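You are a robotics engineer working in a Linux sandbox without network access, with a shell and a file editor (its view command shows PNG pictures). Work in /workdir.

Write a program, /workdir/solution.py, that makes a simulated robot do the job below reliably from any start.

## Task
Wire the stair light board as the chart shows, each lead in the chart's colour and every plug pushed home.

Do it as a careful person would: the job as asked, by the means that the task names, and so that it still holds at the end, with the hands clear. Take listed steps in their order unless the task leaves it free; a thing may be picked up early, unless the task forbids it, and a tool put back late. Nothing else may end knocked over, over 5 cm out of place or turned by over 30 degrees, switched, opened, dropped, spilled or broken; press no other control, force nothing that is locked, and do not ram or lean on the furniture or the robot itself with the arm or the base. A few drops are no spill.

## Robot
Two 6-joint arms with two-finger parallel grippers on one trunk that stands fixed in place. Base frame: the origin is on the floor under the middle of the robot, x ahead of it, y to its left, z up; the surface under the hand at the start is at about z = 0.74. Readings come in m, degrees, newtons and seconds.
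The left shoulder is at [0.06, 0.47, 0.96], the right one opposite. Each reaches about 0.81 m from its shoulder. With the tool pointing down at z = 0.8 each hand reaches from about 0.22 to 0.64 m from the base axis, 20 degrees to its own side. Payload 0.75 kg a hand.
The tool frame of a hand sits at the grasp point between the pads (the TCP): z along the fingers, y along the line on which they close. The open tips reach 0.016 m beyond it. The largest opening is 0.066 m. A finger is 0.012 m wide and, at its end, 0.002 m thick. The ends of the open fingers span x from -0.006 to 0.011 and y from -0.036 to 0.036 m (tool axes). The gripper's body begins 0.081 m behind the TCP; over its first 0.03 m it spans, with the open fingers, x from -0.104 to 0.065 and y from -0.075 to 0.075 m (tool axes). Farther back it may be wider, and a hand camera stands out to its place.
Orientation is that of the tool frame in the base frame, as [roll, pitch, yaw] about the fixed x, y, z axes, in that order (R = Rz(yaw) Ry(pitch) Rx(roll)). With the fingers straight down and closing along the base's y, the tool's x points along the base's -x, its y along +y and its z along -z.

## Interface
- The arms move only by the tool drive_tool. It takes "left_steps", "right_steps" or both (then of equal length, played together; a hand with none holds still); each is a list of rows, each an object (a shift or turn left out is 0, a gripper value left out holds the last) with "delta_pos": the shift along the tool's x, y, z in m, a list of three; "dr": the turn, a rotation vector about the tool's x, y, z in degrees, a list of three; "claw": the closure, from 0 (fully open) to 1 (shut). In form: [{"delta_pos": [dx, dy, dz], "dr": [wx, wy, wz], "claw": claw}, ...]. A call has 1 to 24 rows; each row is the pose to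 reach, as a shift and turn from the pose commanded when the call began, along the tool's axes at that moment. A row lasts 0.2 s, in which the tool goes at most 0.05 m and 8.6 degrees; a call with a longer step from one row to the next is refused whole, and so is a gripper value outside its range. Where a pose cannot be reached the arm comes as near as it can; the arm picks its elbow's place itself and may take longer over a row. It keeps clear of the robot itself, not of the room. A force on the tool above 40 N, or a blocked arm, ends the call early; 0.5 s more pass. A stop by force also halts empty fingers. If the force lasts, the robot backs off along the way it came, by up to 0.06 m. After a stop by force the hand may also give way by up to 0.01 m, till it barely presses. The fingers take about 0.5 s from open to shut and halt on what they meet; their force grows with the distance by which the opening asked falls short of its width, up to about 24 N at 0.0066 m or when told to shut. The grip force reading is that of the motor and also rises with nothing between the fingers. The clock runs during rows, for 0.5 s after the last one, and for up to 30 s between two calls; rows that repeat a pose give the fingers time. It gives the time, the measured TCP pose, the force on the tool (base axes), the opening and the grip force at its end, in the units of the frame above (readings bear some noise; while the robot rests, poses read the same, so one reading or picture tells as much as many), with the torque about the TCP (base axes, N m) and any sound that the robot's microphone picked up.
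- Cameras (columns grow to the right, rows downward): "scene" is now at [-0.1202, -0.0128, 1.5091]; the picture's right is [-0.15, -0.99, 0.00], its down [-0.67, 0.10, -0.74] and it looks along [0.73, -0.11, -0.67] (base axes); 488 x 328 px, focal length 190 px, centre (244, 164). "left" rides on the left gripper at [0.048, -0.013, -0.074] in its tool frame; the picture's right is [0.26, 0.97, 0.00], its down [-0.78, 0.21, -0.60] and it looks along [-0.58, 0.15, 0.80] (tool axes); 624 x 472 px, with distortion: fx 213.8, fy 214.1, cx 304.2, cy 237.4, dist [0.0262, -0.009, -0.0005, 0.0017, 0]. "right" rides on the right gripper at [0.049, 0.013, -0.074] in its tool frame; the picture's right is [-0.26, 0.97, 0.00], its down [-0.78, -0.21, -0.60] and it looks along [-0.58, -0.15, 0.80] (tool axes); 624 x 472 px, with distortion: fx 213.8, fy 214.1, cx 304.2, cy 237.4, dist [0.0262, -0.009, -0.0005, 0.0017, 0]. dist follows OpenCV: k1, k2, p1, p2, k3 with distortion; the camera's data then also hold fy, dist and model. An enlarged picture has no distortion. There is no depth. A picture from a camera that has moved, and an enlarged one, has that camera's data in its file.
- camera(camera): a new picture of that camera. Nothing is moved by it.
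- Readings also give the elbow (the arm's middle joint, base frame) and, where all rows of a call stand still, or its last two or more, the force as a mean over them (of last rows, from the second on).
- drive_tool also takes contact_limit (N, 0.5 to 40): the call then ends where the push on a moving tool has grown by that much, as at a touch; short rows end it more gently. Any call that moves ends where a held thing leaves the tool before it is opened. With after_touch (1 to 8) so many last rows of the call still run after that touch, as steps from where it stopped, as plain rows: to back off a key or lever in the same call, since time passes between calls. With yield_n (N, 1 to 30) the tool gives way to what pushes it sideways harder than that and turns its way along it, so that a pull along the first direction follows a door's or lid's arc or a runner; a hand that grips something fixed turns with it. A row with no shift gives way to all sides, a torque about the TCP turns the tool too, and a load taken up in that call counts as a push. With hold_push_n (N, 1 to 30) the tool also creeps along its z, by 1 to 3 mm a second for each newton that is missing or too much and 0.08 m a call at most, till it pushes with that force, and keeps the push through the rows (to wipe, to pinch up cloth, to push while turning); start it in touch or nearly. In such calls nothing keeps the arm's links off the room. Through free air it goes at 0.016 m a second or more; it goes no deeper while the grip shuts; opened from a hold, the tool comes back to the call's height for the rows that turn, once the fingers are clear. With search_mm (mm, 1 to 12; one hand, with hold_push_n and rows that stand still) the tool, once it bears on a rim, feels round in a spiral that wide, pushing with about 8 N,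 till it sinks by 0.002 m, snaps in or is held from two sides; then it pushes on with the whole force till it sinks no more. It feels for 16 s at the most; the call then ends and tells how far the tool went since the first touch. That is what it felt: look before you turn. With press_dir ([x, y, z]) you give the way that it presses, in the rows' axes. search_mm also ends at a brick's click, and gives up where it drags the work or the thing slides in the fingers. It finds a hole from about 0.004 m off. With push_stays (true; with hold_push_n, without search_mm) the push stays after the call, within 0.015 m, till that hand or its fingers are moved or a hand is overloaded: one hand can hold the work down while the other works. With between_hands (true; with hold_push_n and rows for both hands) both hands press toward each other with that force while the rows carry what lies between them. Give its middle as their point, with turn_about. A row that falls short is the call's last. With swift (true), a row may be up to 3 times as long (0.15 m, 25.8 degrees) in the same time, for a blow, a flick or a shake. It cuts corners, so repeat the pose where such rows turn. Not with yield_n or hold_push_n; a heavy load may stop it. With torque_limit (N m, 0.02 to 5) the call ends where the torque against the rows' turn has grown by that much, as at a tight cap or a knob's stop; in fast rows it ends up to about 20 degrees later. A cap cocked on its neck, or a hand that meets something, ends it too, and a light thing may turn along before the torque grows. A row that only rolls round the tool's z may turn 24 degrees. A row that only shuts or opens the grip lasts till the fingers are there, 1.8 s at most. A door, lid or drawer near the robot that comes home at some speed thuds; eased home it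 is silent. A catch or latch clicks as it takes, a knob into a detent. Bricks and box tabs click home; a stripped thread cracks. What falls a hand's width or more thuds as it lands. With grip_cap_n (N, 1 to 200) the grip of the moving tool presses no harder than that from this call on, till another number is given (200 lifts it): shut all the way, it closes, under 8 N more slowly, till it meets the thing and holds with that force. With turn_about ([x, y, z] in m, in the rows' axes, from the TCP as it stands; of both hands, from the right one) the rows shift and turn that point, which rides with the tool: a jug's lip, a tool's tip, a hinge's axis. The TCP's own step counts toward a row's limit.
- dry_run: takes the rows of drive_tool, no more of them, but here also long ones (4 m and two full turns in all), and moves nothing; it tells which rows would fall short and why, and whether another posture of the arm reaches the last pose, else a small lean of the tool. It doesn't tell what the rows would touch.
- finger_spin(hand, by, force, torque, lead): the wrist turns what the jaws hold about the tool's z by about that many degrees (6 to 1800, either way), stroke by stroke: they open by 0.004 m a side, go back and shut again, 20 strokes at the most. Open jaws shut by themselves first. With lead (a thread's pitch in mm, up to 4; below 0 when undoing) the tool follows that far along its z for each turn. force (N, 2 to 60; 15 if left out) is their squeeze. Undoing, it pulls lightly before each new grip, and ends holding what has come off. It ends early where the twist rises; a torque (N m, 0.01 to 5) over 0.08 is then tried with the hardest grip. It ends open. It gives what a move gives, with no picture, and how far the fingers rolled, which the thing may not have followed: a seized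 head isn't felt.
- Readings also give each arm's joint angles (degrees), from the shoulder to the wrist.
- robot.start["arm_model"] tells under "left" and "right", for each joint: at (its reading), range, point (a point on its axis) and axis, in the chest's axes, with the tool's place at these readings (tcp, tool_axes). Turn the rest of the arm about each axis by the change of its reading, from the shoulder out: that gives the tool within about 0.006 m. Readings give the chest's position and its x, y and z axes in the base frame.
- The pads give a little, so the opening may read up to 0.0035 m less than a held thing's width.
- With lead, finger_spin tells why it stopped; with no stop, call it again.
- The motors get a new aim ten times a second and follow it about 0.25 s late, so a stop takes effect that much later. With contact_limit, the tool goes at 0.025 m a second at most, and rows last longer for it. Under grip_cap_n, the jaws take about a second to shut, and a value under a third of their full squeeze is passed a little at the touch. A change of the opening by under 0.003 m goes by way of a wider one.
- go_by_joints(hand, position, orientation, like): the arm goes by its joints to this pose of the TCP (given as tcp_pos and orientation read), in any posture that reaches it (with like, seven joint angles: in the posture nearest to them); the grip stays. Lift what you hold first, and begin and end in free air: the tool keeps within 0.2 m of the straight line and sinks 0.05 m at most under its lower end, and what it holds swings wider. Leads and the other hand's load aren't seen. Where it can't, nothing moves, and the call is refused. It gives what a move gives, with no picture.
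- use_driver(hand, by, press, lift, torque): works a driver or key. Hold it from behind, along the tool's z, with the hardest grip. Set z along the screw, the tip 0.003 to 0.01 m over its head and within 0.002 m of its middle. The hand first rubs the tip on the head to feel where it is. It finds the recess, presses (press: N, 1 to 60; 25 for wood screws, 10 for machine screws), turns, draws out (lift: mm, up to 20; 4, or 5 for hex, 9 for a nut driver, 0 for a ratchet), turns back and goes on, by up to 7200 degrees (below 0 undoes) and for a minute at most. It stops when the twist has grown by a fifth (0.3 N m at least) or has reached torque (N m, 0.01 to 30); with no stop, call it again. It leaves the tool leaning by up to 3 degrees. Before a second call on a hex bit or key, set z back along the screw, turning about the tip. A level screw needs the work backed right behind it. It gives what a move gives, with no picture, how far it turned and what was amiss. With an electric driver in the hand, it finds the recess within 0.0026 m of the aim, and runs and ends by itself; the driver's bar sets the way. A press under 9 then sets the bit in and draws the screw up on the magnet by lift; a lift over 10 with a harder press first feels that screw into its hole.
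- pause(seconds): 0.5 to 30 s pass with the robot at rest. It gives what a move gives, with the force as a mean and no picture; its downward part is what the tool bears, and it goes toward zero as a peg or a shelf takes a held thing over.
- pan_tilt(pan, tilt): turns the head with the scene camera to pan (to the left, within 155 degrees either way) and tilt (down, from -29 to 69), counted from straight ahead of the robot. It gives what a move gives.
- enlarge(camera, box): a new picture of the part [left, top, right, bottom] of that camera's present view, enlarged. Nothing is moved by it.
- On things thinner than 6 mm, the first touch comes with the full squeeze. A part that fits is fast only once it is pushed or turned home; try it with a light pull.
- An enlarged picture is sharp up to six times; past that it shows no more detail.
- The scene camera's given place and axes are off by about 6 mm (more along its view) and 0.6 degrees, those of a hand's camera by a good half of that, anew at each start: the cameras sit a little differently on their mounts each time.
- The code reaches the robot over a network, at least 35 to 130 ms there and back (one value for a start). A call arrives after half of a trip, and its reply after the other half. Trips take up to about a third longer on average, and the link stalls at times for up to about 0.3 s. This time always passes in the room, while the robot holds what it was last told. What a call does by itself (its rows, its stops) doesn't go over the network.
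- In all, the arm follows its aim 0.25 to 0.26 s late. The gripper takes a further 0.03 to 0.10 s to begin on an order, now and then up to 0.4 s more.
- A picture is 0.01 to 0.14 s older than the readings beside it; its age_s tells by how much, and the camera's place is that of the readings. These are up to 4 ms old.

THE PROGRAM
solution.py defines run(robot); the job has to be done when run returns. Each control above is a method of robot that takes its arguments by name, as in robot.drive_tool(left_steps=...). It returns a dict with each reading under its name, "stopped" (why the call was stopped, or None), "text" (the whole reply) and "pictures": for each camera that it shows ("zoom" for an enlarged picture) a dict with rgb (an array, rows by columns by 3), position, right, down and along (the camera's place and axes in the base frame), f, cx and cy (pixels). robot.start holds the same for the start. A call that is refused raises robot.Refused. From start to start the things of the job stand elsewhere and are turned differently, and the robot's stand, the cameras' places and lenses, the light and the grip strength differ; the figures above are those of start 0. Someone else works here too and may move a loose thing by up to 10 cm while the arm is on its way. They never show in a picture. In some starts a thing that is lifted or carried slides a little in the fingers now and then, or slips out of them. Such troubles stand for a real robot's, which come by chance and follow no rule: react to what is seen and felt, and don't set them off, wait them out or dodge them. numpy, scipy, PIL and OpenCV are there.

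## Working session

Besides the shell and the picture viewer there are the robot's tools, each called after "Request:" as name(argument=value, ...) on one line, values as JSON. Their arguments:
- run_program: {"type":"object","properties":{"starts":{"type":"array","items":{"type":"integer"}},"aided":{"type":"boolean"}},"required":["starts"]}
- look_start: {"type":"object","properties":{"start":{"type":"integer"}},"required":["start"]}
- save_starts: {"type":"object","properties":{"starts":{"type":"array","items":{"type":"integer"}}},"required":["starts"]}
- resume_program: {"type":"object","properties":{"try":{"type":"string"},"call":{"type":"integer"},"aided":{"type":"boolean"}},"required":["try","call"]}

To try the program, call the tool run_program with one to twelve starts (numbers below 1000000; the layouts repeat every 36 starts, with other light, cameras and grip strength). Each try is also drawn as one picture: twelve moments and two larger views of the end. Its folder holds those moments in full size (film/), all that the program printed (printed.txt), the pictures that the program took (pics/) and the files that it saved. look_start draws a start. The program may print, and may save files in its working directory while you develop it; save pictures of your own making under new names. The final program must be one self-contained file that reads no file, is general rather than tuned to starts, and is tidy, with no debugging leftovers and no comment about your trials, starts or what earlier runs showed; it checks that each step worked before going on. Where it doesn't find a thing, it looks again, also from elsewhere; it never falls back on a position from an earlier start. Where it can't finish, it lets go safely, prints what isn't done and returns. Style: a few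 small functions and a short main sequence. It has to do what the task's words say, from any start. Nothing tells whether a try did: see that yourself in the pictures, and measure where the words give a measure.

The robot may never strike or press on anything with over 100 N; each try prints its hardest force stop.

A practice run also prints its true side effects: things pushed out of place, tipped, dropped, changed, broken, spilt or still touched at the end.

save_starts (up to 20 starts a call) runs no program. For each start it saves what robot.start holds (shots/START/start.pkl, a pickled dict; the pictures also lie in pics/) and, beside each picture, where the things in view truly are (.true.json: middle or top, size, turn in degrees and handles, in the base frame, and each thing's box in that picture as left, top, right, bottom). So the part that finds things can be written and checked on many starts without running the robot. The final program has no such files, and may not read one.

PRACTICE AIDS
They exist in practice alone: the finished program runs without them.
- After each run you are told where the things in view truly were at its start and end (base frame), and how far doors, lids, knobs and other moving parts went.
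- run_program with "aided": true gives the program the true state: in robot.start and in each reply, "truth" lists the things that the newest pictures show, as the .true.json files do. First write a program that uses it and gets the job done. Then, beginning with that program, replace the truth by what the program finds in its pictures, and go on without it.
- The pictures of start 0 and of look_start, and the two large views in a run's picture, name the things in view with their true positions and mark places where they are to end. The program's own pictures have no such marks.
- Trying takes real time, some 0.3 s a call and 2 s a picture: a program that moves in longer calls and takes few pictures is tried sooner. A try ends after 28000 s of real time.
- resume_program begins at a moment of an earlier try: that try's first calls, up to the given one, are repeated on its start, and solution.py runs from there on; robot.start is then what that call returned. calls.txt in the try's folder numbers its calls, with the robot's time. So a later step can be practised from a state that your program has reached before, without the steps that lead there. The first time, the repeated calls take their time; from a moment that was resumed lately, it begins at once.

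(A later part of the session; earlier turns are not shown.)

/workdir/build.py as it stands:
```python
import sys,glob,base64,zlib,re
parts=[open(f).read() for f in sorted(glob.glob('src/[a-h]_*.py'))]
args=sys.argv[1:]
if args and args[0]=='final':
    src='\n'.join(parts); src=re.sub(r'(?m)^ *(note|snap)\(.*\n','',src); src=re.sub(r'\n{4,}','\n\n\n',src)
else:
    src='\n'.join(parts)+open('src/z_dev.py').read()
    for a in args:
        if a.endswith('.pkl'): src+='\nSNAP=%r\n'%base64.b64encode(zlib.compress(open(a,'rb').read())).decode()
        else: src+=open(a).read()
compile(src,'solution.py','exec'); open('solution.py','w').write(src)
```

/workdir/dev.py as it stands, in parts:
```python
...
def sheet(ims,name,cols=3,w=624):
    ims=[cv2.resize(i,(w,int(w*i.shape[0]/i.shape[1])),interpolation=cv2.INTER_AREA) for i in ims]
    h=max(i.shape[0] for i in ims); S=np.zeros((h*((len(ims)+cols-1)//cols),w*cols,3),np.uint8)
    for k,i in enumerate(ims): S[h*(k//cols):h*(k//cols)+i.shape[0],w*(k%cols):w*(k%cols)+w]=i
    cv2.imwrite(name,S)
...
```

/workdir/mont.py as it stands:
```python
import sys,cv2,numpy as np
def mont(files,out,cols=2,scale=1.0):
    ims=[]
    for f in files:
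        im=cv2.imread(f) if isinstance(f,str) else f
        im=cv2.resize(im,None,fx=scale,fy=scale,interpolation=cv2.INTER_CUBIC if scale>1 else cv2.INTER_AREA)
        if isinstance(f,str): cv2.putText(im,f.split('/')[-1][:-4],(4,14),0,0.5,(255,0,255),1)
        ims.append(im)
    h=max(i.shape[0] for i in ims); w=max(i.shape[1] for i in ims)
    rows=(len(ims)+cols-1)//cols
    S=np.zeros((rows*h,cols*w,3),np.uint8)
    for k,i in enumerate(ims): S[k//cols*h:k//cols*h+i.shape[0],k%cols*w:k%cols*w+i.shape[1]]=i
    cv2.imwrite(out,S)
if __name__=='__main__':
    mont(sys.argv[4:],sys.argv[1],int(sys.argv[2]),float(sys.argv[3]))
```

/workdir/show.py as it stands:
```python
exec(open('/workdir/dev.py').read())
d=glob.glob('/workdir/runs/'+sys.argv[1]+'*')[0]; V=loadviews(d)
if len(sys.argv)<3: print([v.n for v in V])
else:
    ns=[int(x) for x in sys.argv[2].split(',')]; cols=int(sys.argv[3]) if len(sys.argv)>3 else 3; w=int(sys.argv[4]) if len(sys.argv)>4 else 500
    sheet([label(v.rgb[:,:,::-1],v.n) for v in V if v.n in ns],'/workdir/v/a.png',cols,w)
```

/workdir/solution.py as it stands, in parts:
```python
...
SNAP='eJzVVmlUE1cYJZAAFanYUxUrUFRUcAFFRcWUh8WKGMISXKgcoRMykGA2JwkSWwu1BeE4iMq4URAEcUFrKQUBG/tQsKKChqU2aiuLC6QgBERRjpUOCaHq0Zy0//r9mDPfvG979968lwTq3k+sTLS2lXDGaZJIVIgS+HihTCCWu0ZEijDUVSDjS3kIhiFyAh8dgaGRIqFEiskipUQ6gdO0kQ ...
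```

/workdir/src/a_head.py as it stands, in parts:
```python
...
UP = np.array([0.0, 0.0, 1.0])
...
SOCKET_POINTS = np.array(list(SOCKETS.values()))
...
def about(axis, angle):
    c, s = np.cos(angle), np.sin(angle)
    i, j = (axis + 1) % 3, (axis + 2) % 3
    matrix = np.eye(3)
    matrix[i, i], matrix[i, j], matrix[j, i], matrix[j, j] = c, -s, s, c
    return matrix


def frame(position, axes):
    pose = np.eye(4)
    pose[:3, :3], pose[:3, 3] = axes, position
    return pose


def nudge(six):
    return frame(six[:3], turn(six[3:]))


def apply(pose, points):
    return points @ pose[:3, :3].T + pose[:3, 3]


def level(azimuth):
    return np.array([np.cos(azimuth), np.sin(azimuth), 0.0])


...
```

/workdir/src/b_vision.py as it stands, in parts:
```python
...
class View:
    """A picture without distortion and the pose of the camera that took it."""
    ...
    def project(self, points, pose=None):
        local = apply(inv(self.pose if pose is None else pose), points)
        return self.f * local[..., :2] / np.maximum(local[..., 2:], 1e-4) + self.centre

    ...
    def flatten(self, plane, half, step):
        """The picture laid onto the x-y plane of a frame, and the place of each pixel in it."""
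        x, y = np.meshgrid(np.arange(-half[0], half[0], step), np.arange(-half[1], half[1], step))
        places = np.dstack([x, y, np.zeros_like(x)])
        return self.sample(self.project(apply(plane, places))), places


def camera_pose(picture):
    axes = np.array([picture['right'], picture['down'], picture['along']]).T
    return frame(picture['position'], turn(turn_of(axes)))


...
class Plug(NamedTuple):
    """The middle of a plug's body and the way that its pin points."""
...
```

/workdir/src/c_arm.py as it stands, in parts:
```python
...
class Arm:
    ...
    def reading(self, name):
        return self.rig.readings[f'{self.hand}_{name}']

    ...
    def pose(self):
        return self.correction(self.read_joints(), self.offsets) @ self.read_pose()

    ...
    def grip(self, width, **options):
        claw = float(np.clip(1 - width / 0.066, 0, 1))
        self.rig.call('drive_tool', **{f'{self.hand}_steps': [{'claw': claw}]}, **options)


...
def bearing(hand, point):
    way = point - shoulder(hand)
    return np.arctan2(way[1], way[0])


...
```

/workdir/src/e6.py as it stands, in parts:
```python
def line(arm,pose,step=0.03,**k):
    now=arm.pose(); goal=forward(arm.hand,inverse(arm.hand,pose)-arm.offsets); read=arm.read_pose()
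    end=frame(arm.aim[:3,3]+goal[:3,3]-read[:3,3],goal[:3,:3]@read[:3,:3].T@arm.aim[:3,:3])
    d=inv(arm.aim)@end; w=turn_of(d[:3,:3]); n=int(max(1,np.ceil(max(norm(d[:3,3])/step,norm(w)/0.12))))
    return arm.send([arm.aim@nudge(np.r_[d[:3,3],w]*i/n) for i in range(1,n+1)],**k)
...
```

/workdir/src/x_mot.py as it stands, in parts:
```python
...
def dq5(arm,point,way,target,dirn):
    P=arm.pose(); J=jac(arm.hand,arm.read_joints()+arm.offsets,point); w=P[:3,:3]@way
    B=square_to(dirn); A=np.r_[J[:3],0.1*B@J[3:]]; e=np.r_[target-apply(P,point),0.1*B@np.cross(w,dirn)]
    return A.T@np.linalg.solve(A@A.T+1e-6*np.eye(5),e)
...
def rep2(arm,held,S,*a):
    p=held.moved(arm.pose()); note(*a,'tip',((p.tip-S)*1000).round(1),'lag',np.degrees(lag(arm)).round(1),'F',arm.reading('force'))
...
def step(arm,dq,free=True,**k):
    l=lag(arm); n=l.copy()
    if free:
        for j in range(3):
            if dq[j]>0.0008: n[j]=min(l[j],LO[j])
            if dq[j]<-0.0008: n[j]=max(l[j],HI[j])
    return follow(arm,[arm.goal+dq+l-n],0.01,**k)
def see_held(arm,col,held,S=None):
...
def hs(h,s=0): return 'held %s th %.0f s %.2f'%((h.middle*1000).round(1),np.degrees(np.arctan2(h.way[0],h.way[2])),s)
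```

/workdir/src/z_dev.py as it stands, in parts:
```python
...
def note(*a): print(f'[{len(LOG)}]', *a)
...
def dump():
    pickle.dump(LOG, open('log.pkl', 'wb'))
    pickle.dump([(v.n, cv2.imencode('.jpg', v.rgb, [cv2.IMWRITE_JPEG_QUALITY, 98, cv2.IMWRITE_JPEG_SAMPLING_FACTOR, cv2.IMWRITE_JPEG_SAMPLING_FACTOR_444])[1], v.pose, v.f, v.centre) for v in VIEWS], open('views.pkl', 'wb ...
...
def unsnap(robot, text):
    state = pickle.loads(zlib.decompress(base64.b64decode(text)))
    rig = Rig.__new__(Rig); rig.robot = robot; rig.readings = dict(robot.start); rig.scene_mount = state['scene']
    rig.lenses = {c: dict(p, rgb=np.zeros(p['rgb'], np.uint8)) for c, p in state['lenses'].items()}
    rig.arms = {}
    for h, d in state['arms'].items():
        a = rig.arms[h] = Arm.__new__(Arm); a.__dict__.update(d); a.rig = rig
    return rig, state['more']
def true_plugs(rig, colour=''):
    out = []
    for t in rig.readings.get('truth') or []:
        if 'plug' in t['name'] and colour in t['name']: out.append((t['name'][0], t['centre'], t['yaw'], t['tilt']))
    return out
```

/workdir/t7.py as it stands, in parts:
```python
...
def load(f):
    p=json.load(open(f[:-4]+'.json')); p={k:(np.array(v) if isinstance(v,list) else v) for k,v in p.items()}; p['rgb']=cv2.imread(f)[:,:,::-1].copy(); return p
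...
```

```bash
cd /workdir; head -16 runs/014_start6/printed.txt | cut -c1-190;  python3 show.py 014 20,23,25,27,29,61 3 450
```

```text
[4] Plug(middle=array([0.4544, 0.2857, 0.7456]), way=array([-0.9789,  0.2032, -0.0213])) 0.9325842696629213
[9] grip pos [456.9 287.6 757. ] lag [-0.4 -0.3  0.7 -0.1  0.2  0.3] F [-10.1, 5.3, 15.2] w 0.0107
[10] held [ 1.  -0.4  9.4] th 90 s 0.96
[11] lifted pos [455.6 281.7 939.3] lag [-0.   1.8  0.8  0.1 -0.3 -0.3] F [0.7, 0.2, -5.4] w 0.0107
[16] held [ 1.  -0.5  9.4] th 91 s 0.96
[17] 0.015 tip [ 0.8 -1.1 16. ] lag [-0.2  0.6 -0.3 -0.1  0.5  0. ] F [0.8, -3.2, 2.9]
[18] 0.008 tip [ 0.2 -1.   7.8] lag [-0.1  0.5  0.6 -1.   0.1  1. ] F [-4.2, 3.2, 3.0]
[19] 0.004 tip [ 0.9 -1.2  4.7] lag [-0.1  0.5  0.7 -0.8  0.   0.6] F [-4.3, 7.2, 2.1]
[20] held [ 0.9 -0.4  9.6] th 90 s 0.96
[20] snap
[21] 0.0 tip [ 1.6 -0.7  1.5] lag [-0.1  0.5  0.2  2.1  0.6 -2.2] F [-0.9, 3.3, 4.1]
[22] -0.002 tip [ 1.  -1.8  0.2] lag [ 0.1  0.5 -0.   2.9  0.4 -3. ] F [1.4, -0.2, 2.9]
[23] held [ 0.8 -0.4  9.6] th 90 s 1.00 [([0.433, 0.012, 0.797], 41)]
[25] [ 2.2 -3.1 -1.2] held [ 0.9 -0.4  9.5] th 90 s 1.00 [([0.432, 0.014, 0.795], 41)] tip [-0.8  0.2 -1.7] lag [-0.   1.2 -0.7  1.6 -0.3 -1.6] F [9.5, -12.6, -1.9]
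[27] [-0.8 -0.1 -1.4] held [ 0.8 -0.4  9.7] th 90 s 0.98 [([0.427, 0.02, 0.796], 42)] tip [-5.3  5.5 -0.3] lag [-0.   1.3 -0.6  0.4 -0.6 -0.5] F [5.7, -6.2, -1.2]
[29] [-2.1  0.7 -3. ] held [ 0.9 -0.4  9.5] th 90 s 0.95 [([0.424, 0.022, 0.796], 42)] tip [-8.7  8.8 -0.4] lag [ 0.1  1.5 -0.4 -0.  -0.5 -0.4] F [6.1, -7.1, -2.0]
```

View /workdir/v/a.png

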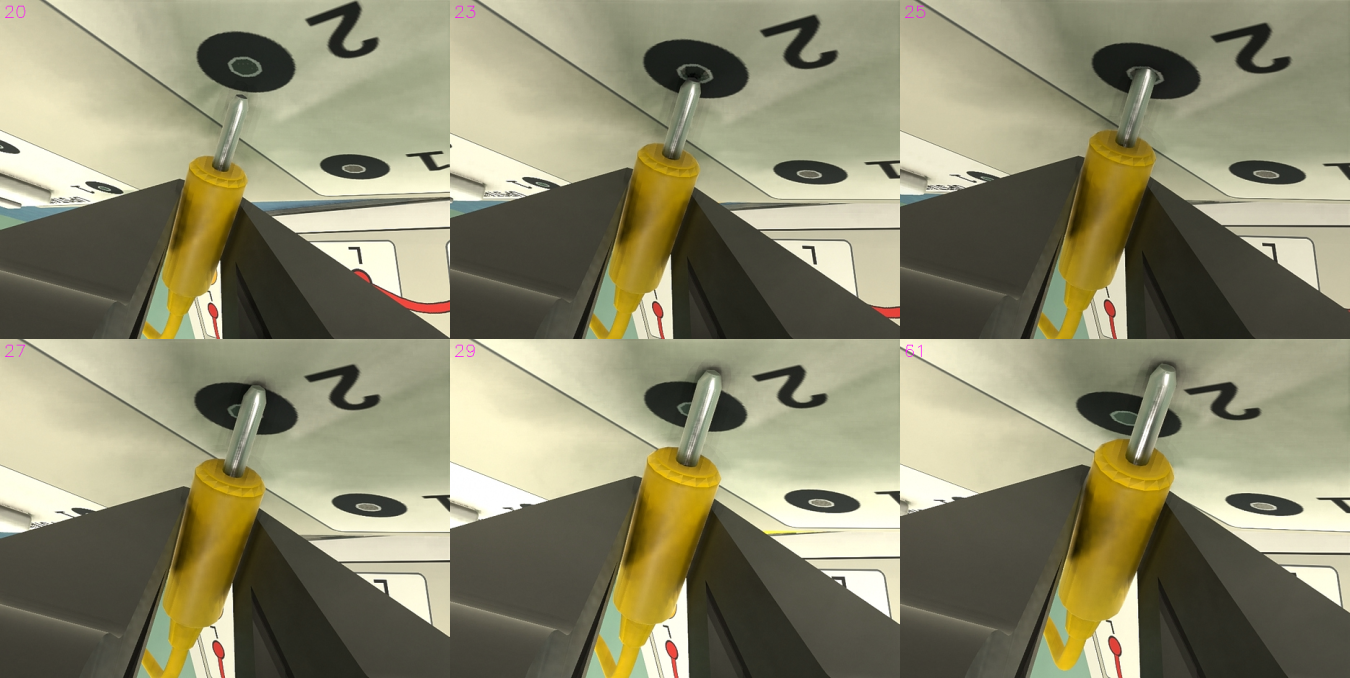

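```bash
cd /workdir; cat > src/e8.py <<'E'
def run(robot):
  try:
    rig,m=unsnap(robot,SNAP); board=m['board']; arm=rig.arms['left']; held=Plug(*m['held']); S=m['S']
    T=lambda:[(p[1],p[3]) for p in true_plugs(rig,'yellow') if p[1][1]>0 and p[3]<70]
    b=bearing('left',S); back=-level(b); be=np.radians(50); vw=np.array([np.sin(be),0,np.cos(be)])
    arm.grip(0,grip_cap_n=7); note(arm.reading('width'),arm.reading('gripper_force'))
    for h in (0.0,-0.003):
        step(arm,dq5(arm,held.tip,vw,S+[0,0,h]+0.001*back,-UP),False); rep2(arm,held,S,h)
    held,s=see_held(arm,'yellow',held,S); note(hs(held,s),T())
    G=held.middle.copy()
    for ph in (33,26,19,12,6,0,0):
        ph=np.radians(ph); tg=S+(0.025)*(np.cos(ph)*UP-np.sin(ph)*back); tg[2]=min(tg[2],apply(arm.pose(),G)[2]+0.001)
        step(arm,dq5(arm,G,vw,tg,-UP),False)
        held,s=see_held(arm,'yellow',held,S); rep2(arm,held,S,((apply(arm.pose(),G)-tg)*1000).round(1),hs(held,s),T())
    arm.grip(0,grip_cap_n=200); note(arm.reading('width'),arm.reading('gripper_force')); G=held.middle.copy()
    for i in range(10):
        z=apply(arm.pose(),G)[2]-S[2]
        r=step(arm,dq5(arm,G,vw,S+[0,0,z-0.004],-UP),False); held,s=see_held(arm,'yellow',held,S); rep2(arm,held,S,hs(held,s),T())
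        if r.get('heard'): break
  finally: dump()
E
python3 build.py src/x_mot.py src/e8.py runs/014_start6/snap0020.pkl
```

```text
(no output)
```

Request:
resume_program(try="014_start6", call=60, aided=true)

```text
start 6: the program ran to its end; ended at 105 s after 39 calls; force stops 0; side effects: stair board is still touched; yellow lead b is still touched; picture: runs/015_start6/film.png
truly, at the start (base frame, m): red lead middle [0.453, 0.177, 0.743]; red plug middle [0.387, 0.224, 0.746], turned -118.0 degrees; red plug middle [0.368, 0.187, 0.746], turned -118.0 degrees; red lead middle [0.461, -0.352, 0.743]; red plug middle [0.385, -0.316, 0.746], turned -101.0 degrees; red plug middle [0.377, -0.357, 0.746], turned -101.0 degrees; yellow lead middle [0.531, 0.29, 0.743]; yellow plug middle [0.457, 0.328, 0.746], turned -102.0 degrees; yellow plug middle [0.448, 0.287, 0.746], turned -102.0 degrees; yellow lead middle [0.381, -0.285, 0.743]; yellow plug middle [0.302, -0.261, 0.746], turned -95.0 degrees; yellow plug middle [0.298, -0.303, 0.746], turned -95.0 degrees; red lead middle [0.558, 0.443, 0.743]; blue lead middle [0.554, -0.483, 0.743]; blue plug middle [0.477, -0.449, 0.746], turned -128.0 degrees; wiring board middle [0.378, -0.033, 0.767], turned -89.0 degrees
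truly, at the end (base frame, m): red lead middle [0.453, 0.177, 0.743]; red plug middle [0.387, 0.224, 0.746], turned -118.0 degrees; red plug middle [0.368, 0.187, 0.746], turned -118.0 degrees; red lead middle [0.461, -0.352, 0.743]; red plug middle [0.385, -0.316, 0.746], turned -101.0 degrees; red plug middle [0.377, -0.357, 0.746], turned -101.0 degrees; yellow lead middle [0.459, -0.032, 0.819]; yellow plug middle [0.527, 0.003, 0.753], turned 126.0 degrees; yellow plug middle [0.422, 0.025, 0.79], turned -137.0 degrees; yellow lead middle [0.381, -0.285, 0.743]; yellow plug middle [0.302, -0.261, 0.746], turned -95.0 degrees; yellow plug middle [0.298, -0.303, 0.746], turned -95.0 degrees; red lead middle [0.558, 0.443, 0.743]; blue lead middle [0.554, -0.483, 0.743]; wiring board middle [0.378, -0.033, 0.767], turned -89.0 degrees; wiring chart middle [0.703, -0.035, 0.873], turned -76.0 degrees
[6.9, -8.2, 1.6]
[12] [-0.7  0.2 -1.5] held [-2.7 -0.7  6.4] th 70 s 0.96 [([0.425, 0.022, 0.801], 15)] tip [-4.   3.3  0.3] lag [ 0.3  0.9 -0.8  0.5  0.1 -0.6] F [7.3, -9.5, 1.6]
[14] [-1.6  0.8 -1.4] held [-3.7 -0.7  6.2] th 58 s 0.87 [([0.423, 0.025, 0.801], 6)] tip [-2.6  1.4 -0.7] lag [ 0.3  1.  -0.8  0.4  0.7 -0.5] F [5.0, -9.4, 1.0]
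[16] [-0.7  0.  -1.2] held [-3.9 -0.6  6. ] th 56 s 0.87 [([0.527, 0.004, 0.755], 58), ([0.422, 0.026, 0.801], 3)] tip [-2.6  1.6 -0.8] lag [ 0.4  1.1 -0.7  0.4  0.3 -0.4] F [4.8, -8.6, 0.4]
[18] [-0.8  0.3 -1.1] held [-3.9 -0.6  5.9] th 56 s 0.84 [([0.527, 0.004, 0.755], 57), ([0.422, 0.026, 0.801], 2)] tip [-2.8  1.8 -0.7] lag [ 0.3  1.2 -0.5  0.4 -0.  -0.2] F [3.1, -6.4, -1.3]
[19] 0.011 33.1
[21] held [-4.  -0.6  6. ] th 55 s 0.78 [([0.527, 0.005, 0.755], 56), ([0.422, 0.026, 0.802], 2)] tip [-2.6  1.6 -0.5] lag [ 0.3  0.5 -0.2 -1.5  0.1  1.3] F [1.6, -4.3, 2.0]
[23] held [-4.  -0.6  6. ] th 55 s 0.82 [([0.527, 0.005, 0.755], 56), ([0.422, 0.026, 0.801], 2)] tip [-2.   0.7 -1.3] lag [ 0.5  0.1  0.1 -0.3 -0.1  0.4] F [-3.1, 1.6, 6.1]
[25] held [-4.  -0.6  5.9] th 55 s 0.89 [([0.527, 0.003, 0.753], 63), ([0.422, 0.025, 0.799], 1)] tip [-1.6  0.3 -3.4] lag [ 0.6  0.  -0.   0.5 -0.2 -0.6] F [-1.6, 1.0, 4.7]
[27] held [-4.1 -0.6  6. ] th 54 s 0.80 [([0.527, 0.004, 0.754], 59), ([0.422, 0.025, 0.796], 2)] tip [-1.4 -0.  -6.1] lag [ 0.6 -0.1 -0.2 -0.5 -0.2  0.3] F [-0.5, -1.7, 6.1]
[29] held [-4.  -0.6  6. ] th 54 s 0.89 [([0.527, 0.003, 0.753], 62), ([0.422, 0.025, 0.795], 2)] tip [-1.2  0.1 -7.4] lag [ 0.7 -0.3 -0.4  0.5  0.1 -0.3] F [-0.6, -0.1, 9.2]
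[31] held [-4.  -0.6  5.9] th 55 s 0.87 [([0.527, 0.003, 0.754], 62), ([0.422, 0.025, 0.793], 1)] tip [-1.4  0.1 -8.8] lag [ 0.8 -0.5 -0.5  0.4  0.1 -0.1] F [-3.2, -0.4, 11.8]
[33] held [-3.9 -0.6  5.9] th 54 s 0.86 [([0.527, 0.003, 0.753], 63), ([0.422, 0.025, 0.79], 1)] tip [ -1.5   0.3 -12. ] lag [ 0.8 -0.4 -0.6 -0.  -0.1  0.1] F [-1.3, -1.2, 10.3]
[35] held [-3.9 -0.6  5.9] th 54 s 0.89 [([0.527, 0.003, 0.753], 63), ([0.422, 0.025, 0.79], 1)] tip [ -1.3   0.3 -12.1] lag [ 1.  -0.8 -0.4  1.  -0.4 -0.8] F [-5.5, 5.3, 16.4]
[37] held [-3.9 -0.6  5.8] th 54 s 0.89 [([0.527, 0.003, 0.753], 63), ([0.422, 0.025, 0.79], 1)] tip [ -1.4   0.2 -12.1] lag [ 1.  -1.3 -0.3  1.1 -0.5 -1. ] F [-8.0, 6.2, 21.1]
[39] held [-3.9 -0.6  5.9] th 54 s 0.89 [([0.527, 0.003, 0.753], 63), ([0.422, 0.025, 0.79], 1)] tip [ -1.2   0.2 -12.1] lag [ 1.1 -1.7 -0.3  0.8 -0.7 -0.8] F [-10.5, 10.3, 23.7]
```

```bash
cd /workdir; head -8 runs/015_start6/printed.txt | cut -c1-190
```

```text
[1] 0.0114 8.6
[2] 0.0 tip [ 2.  -2.5  3.9] lag [-0.1  0.5 -0.4  0.   1.  -0.1] F [1.9, -2.1, 2.5]
[3] -0.003 tip [-0.6  0.1 -1. ] lag [-0.1  0.4 -0.1 -0.2  0.2  0. ] F [0.5, -1.3, 2.5]
[4] held [ 1.3 -0.5  9.4] th 91 s 0.97 [([0.432, 0.014, 0.795], 41)]
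[6] [ 1.7 -3.3 -0.2] held [ 1.3 -0.5  9.4] th 91 s 0.93 [([0.431, 0.014, 0.795], 41)] tip [-1.5  0.8 -1.4] lag [-0.   0.9 -0.7 -0.7 -0.5  0.6] F [9.3, -10.7, 1.1]
[8] [ 0.  -1.1  0.9] held [-0.3 -0.6  8.5] th 81 s 0.91 [([0.429, 0.017, 0.798], 30)] tip [-2.5  1.7 -0.3] lag [-0.1  0.9 -0.9 -1.9 -0.3  1.6] F [6.7, -7.0, 1.1]
[10] [-0.8  0.1 -0.7] held [-2.8 -0.5  8.4] th 73 s 0.92 [([0.427, 0.02, 0.8], 21)] tip [-1.8  0.9  0.1] lag [ 0.1  0.9 -0.9  0.3 -0.1 -0.3] F [6.9, -8.2, 1.6]
[12] [-0.7  0.2 -1.5] held [-2.7 -0.7  6.4] th 70 s 0.96 [([0.425, 0.022, 0.801], 15)] tip [-4.   3.3  0.3] lag [ 0.3  0.9 -0.8  0.5  0.1 -0.6] F [7.3, -9.5, 1.6]
```

```bash
cd /workdir; cat src/e4.py | head -20; python3 - <<'E'
exec(open('/workdir/dev.py').read())
for s in range(36):
    f=sorted(glob.glob(f'shots/{s}/**/*scene*.true.json',recursive=True))[0]; t=json.load(open(f))
    t=t if isinstance(t,list) else t.get('things',t)
    if s==0: print([x for x in t if 'chart' in x['name'] or 'board' in x['name']])
    b=[x for x in t if 'board' in x['name']]; c=[x for x in t if 'chart' in x['name']]
    print(s,[(x['centre'][:2],x['yaw']) for x in b+c],end=' | ' if s%2==0 else '\n')
E
ls runs/007_start1/pics | head -20
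```

```text
def run(robot):
    x=X(robot)
    D=toolR([0,0,-1],[-1,0,0])
    x.go('right',[0.28,-0.60,1.05],D)
    x.go('left',[0.28,0.60,1.05],D)
    x.call('pan_tilt',pan=0,tilt=50)
    P={}
    r=x.call('camera',camera='scene'); p=x.sc=P['scene']=r['pictures']['scene']
    T={(t['name'],tuple(t['centre'])):t for t in r['truth']}
    for nm,c,w in [('board',[0.42,0,0.776],0.32),('chart',[0.72,0,0.87],0.33),('L',[0.45,0.33,0.746],0.33),('R',[0.45,-0.33,0.746],0.33)]:
        P[nm]=x.scene_zoom(c,w*p['f']/((np.array(c)-p['position'])@p['along']))
        T.update({(t['name'],tuple(t['centre'])):t for t in x.st['truth']})
    pickle.dump((P,list(T.values())),open('survey.pkl','wb'))
    open('x.txt','w').write('')
[{'name': 'wiring board', 'centre': [0.501, -0.07, 0.767], 'size': [0.36, 0.24, 0.054], 'yaw': -86.0, 'tilt': 0, 'foot_top_z': [0.74, 0.794], 'box': [200, 168, 280, 220]}]
0 [([0.501, -0.07], -86.0)] | 1 []
2 [] | 3 []
4 [] | 5 [([0.426, -0.015], -84.0)]
6 [([0.378, -0.033], -89.0)] | 7 []
8 [([0.522, 0.079], -92.0)] | 9 []
10 [([0.494, -0.077], -92.0)] | 11 []
12 [] | 13 [([0.482, -0.019], -83.0)]
14 [] | 15 []
16 [] | 17 []
18 [] | 19 []
20 [] | 21 []
22 [([0.385, -0.061], -93.0)] | 23 []
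24 [([0.487, -0.08], -90.0)] | 25 []
26 [([0.475, -0.013], -90.0)] | 27 []
28 [] | 29 [([0.539, 0.024], -94.0)]
30 [] | 31 []
32 [] | 33 []
34 [([0.502, 0.092], -87.0)] | 35 []
000_left.json
000_left.png
000_right.json
000_right.png
000_scene.json
000_scene.png
005_scene.json
005_scene.png
006_zoom.json
006_zoom.png
007_zoom.json
007_zoom.png
008_zoom.json
008_zoom.png
009_zoom.json
009_zoom.png
```

```bash
cd /workdir; python3 - <<'E'
exec(open('/workdir/dev.py').read())
ims=[]
for s in (1,2,3,4):
    P,T=pickle.load(open(f'runs/007_start{s}/survey.pkl','rb'))
    print(s,[(x['name'],x['centre'],x['size'],x['yaw'],x['tilt'],x['foot_top_z']) for x in T if 'chart' in x['name'] or 'board' in x['name']], P['chart']['f'])
    ims+=[P['chart']['rgb'][:,:,::-1],P['L']['rgb'][:,:,::-1],P['R']['rgb'][:,:,::-1]]
sheet(ims,'v/a.png',3,488)
E
```

```text
1 [] 755.4
2 [] 758.5
3 [] 755.2
4 [] 756.4
```

View /workdir/v/a.png

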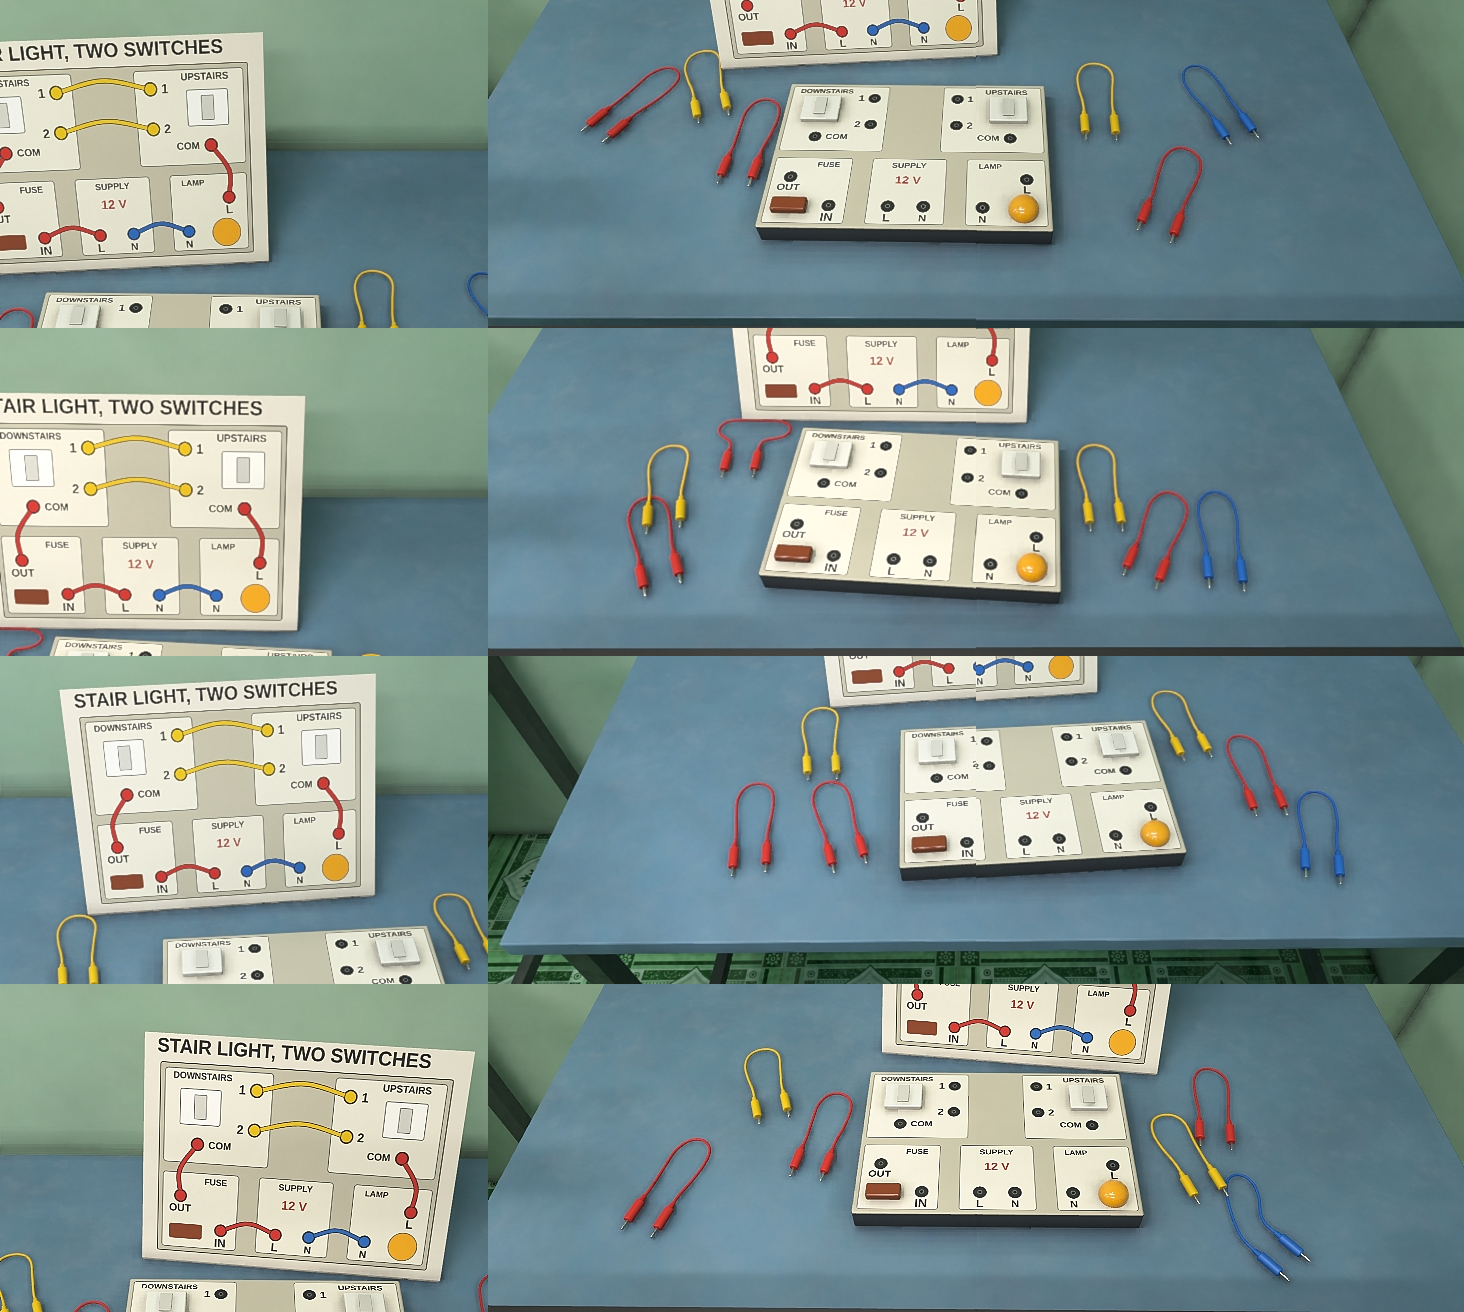

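```bash
cd /workdir; grep -rh -A0 -o '"name": "wiring chart"[^}]*' runs/0*/pics/*.true.json shots/*/pics/*.true.json 2>/dev/null | sort | uniq | head -4; python3 - <<'E'
exec(open('/workdir/dev.py').read())
for r in ('009','010'):
  L=pickle.load(open(glob.glob(f'runs/{r}*/log.pkl')[0],'rb'))
  c=[t for l in L for t in (l[2].get('truth') or []) if 'chart' in t['name']]
  print(c[:1])
px={3:[(177,79),(267,74),(181,118),(269,113),(127,138),(323,127),(117,191),(338,177),(161,220),(295,208),(214,217),(246,215)],
    4:[(257,107),(351,113),(254,146),(347,153),(197,160),(402,174),(180,211),(411,228),(225,245),(364,257),(276,250),(308,253)]}
ims=[]
for s in (3,4):
    P,T=pickle.load(open(f'runs/007_start{s}/survey.pkl','rb')); v=View(P['chart'],camera_pose(P['chart']))
    g=frame([0.75,0,0.87],about(2,-np.pi/2)@about(0,1.1))
    f=least_squares(lambda x:(v.project(apply(g@nudge(x),SOCKET_POINTS))-np.array(px[s])).ravel(),np.zeros(6)); C=g@nudge(f.x)
    print(C,np.abs(f.fun).max(),np.degrees(np.arccos(C[2,2])))
    im,pl=v.flatten(C,(0.25,0.2),0.001); im=np.ascontiguousarray(im[:,:,::-1])
    for x in range(0,500,50): cv2.line(im,(x,0),(x,400),(255,0,255),1); cv2.line(im,(0,x),(500,x),(255,0,255),1)
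    ims.append(im[::-1])
cv2.imwrite('v/a.png',np.hstack(ims))
E
```

```text
[]
[]
[[ 0.1311  0.4404 -0.8882  0.7209]
 [-0.9911  0.0392 -0.1269  0.0264]
 [-0.0211  0.897   0.4416  0.8956]
 [ 0.      0.      0.      1.    ]] 2.703939045435561 63.79271929174124
[[-0.1166  0.4454 -0.8877  0.6534]
 [-0.9932 -0.0491  0.1058 -0.0683]
 [ 0.0036  0.894   0.4481  0.8883]
 [ 0.      0.      0.      1.    ]] 3.531075598099619 63.38030540055301
```

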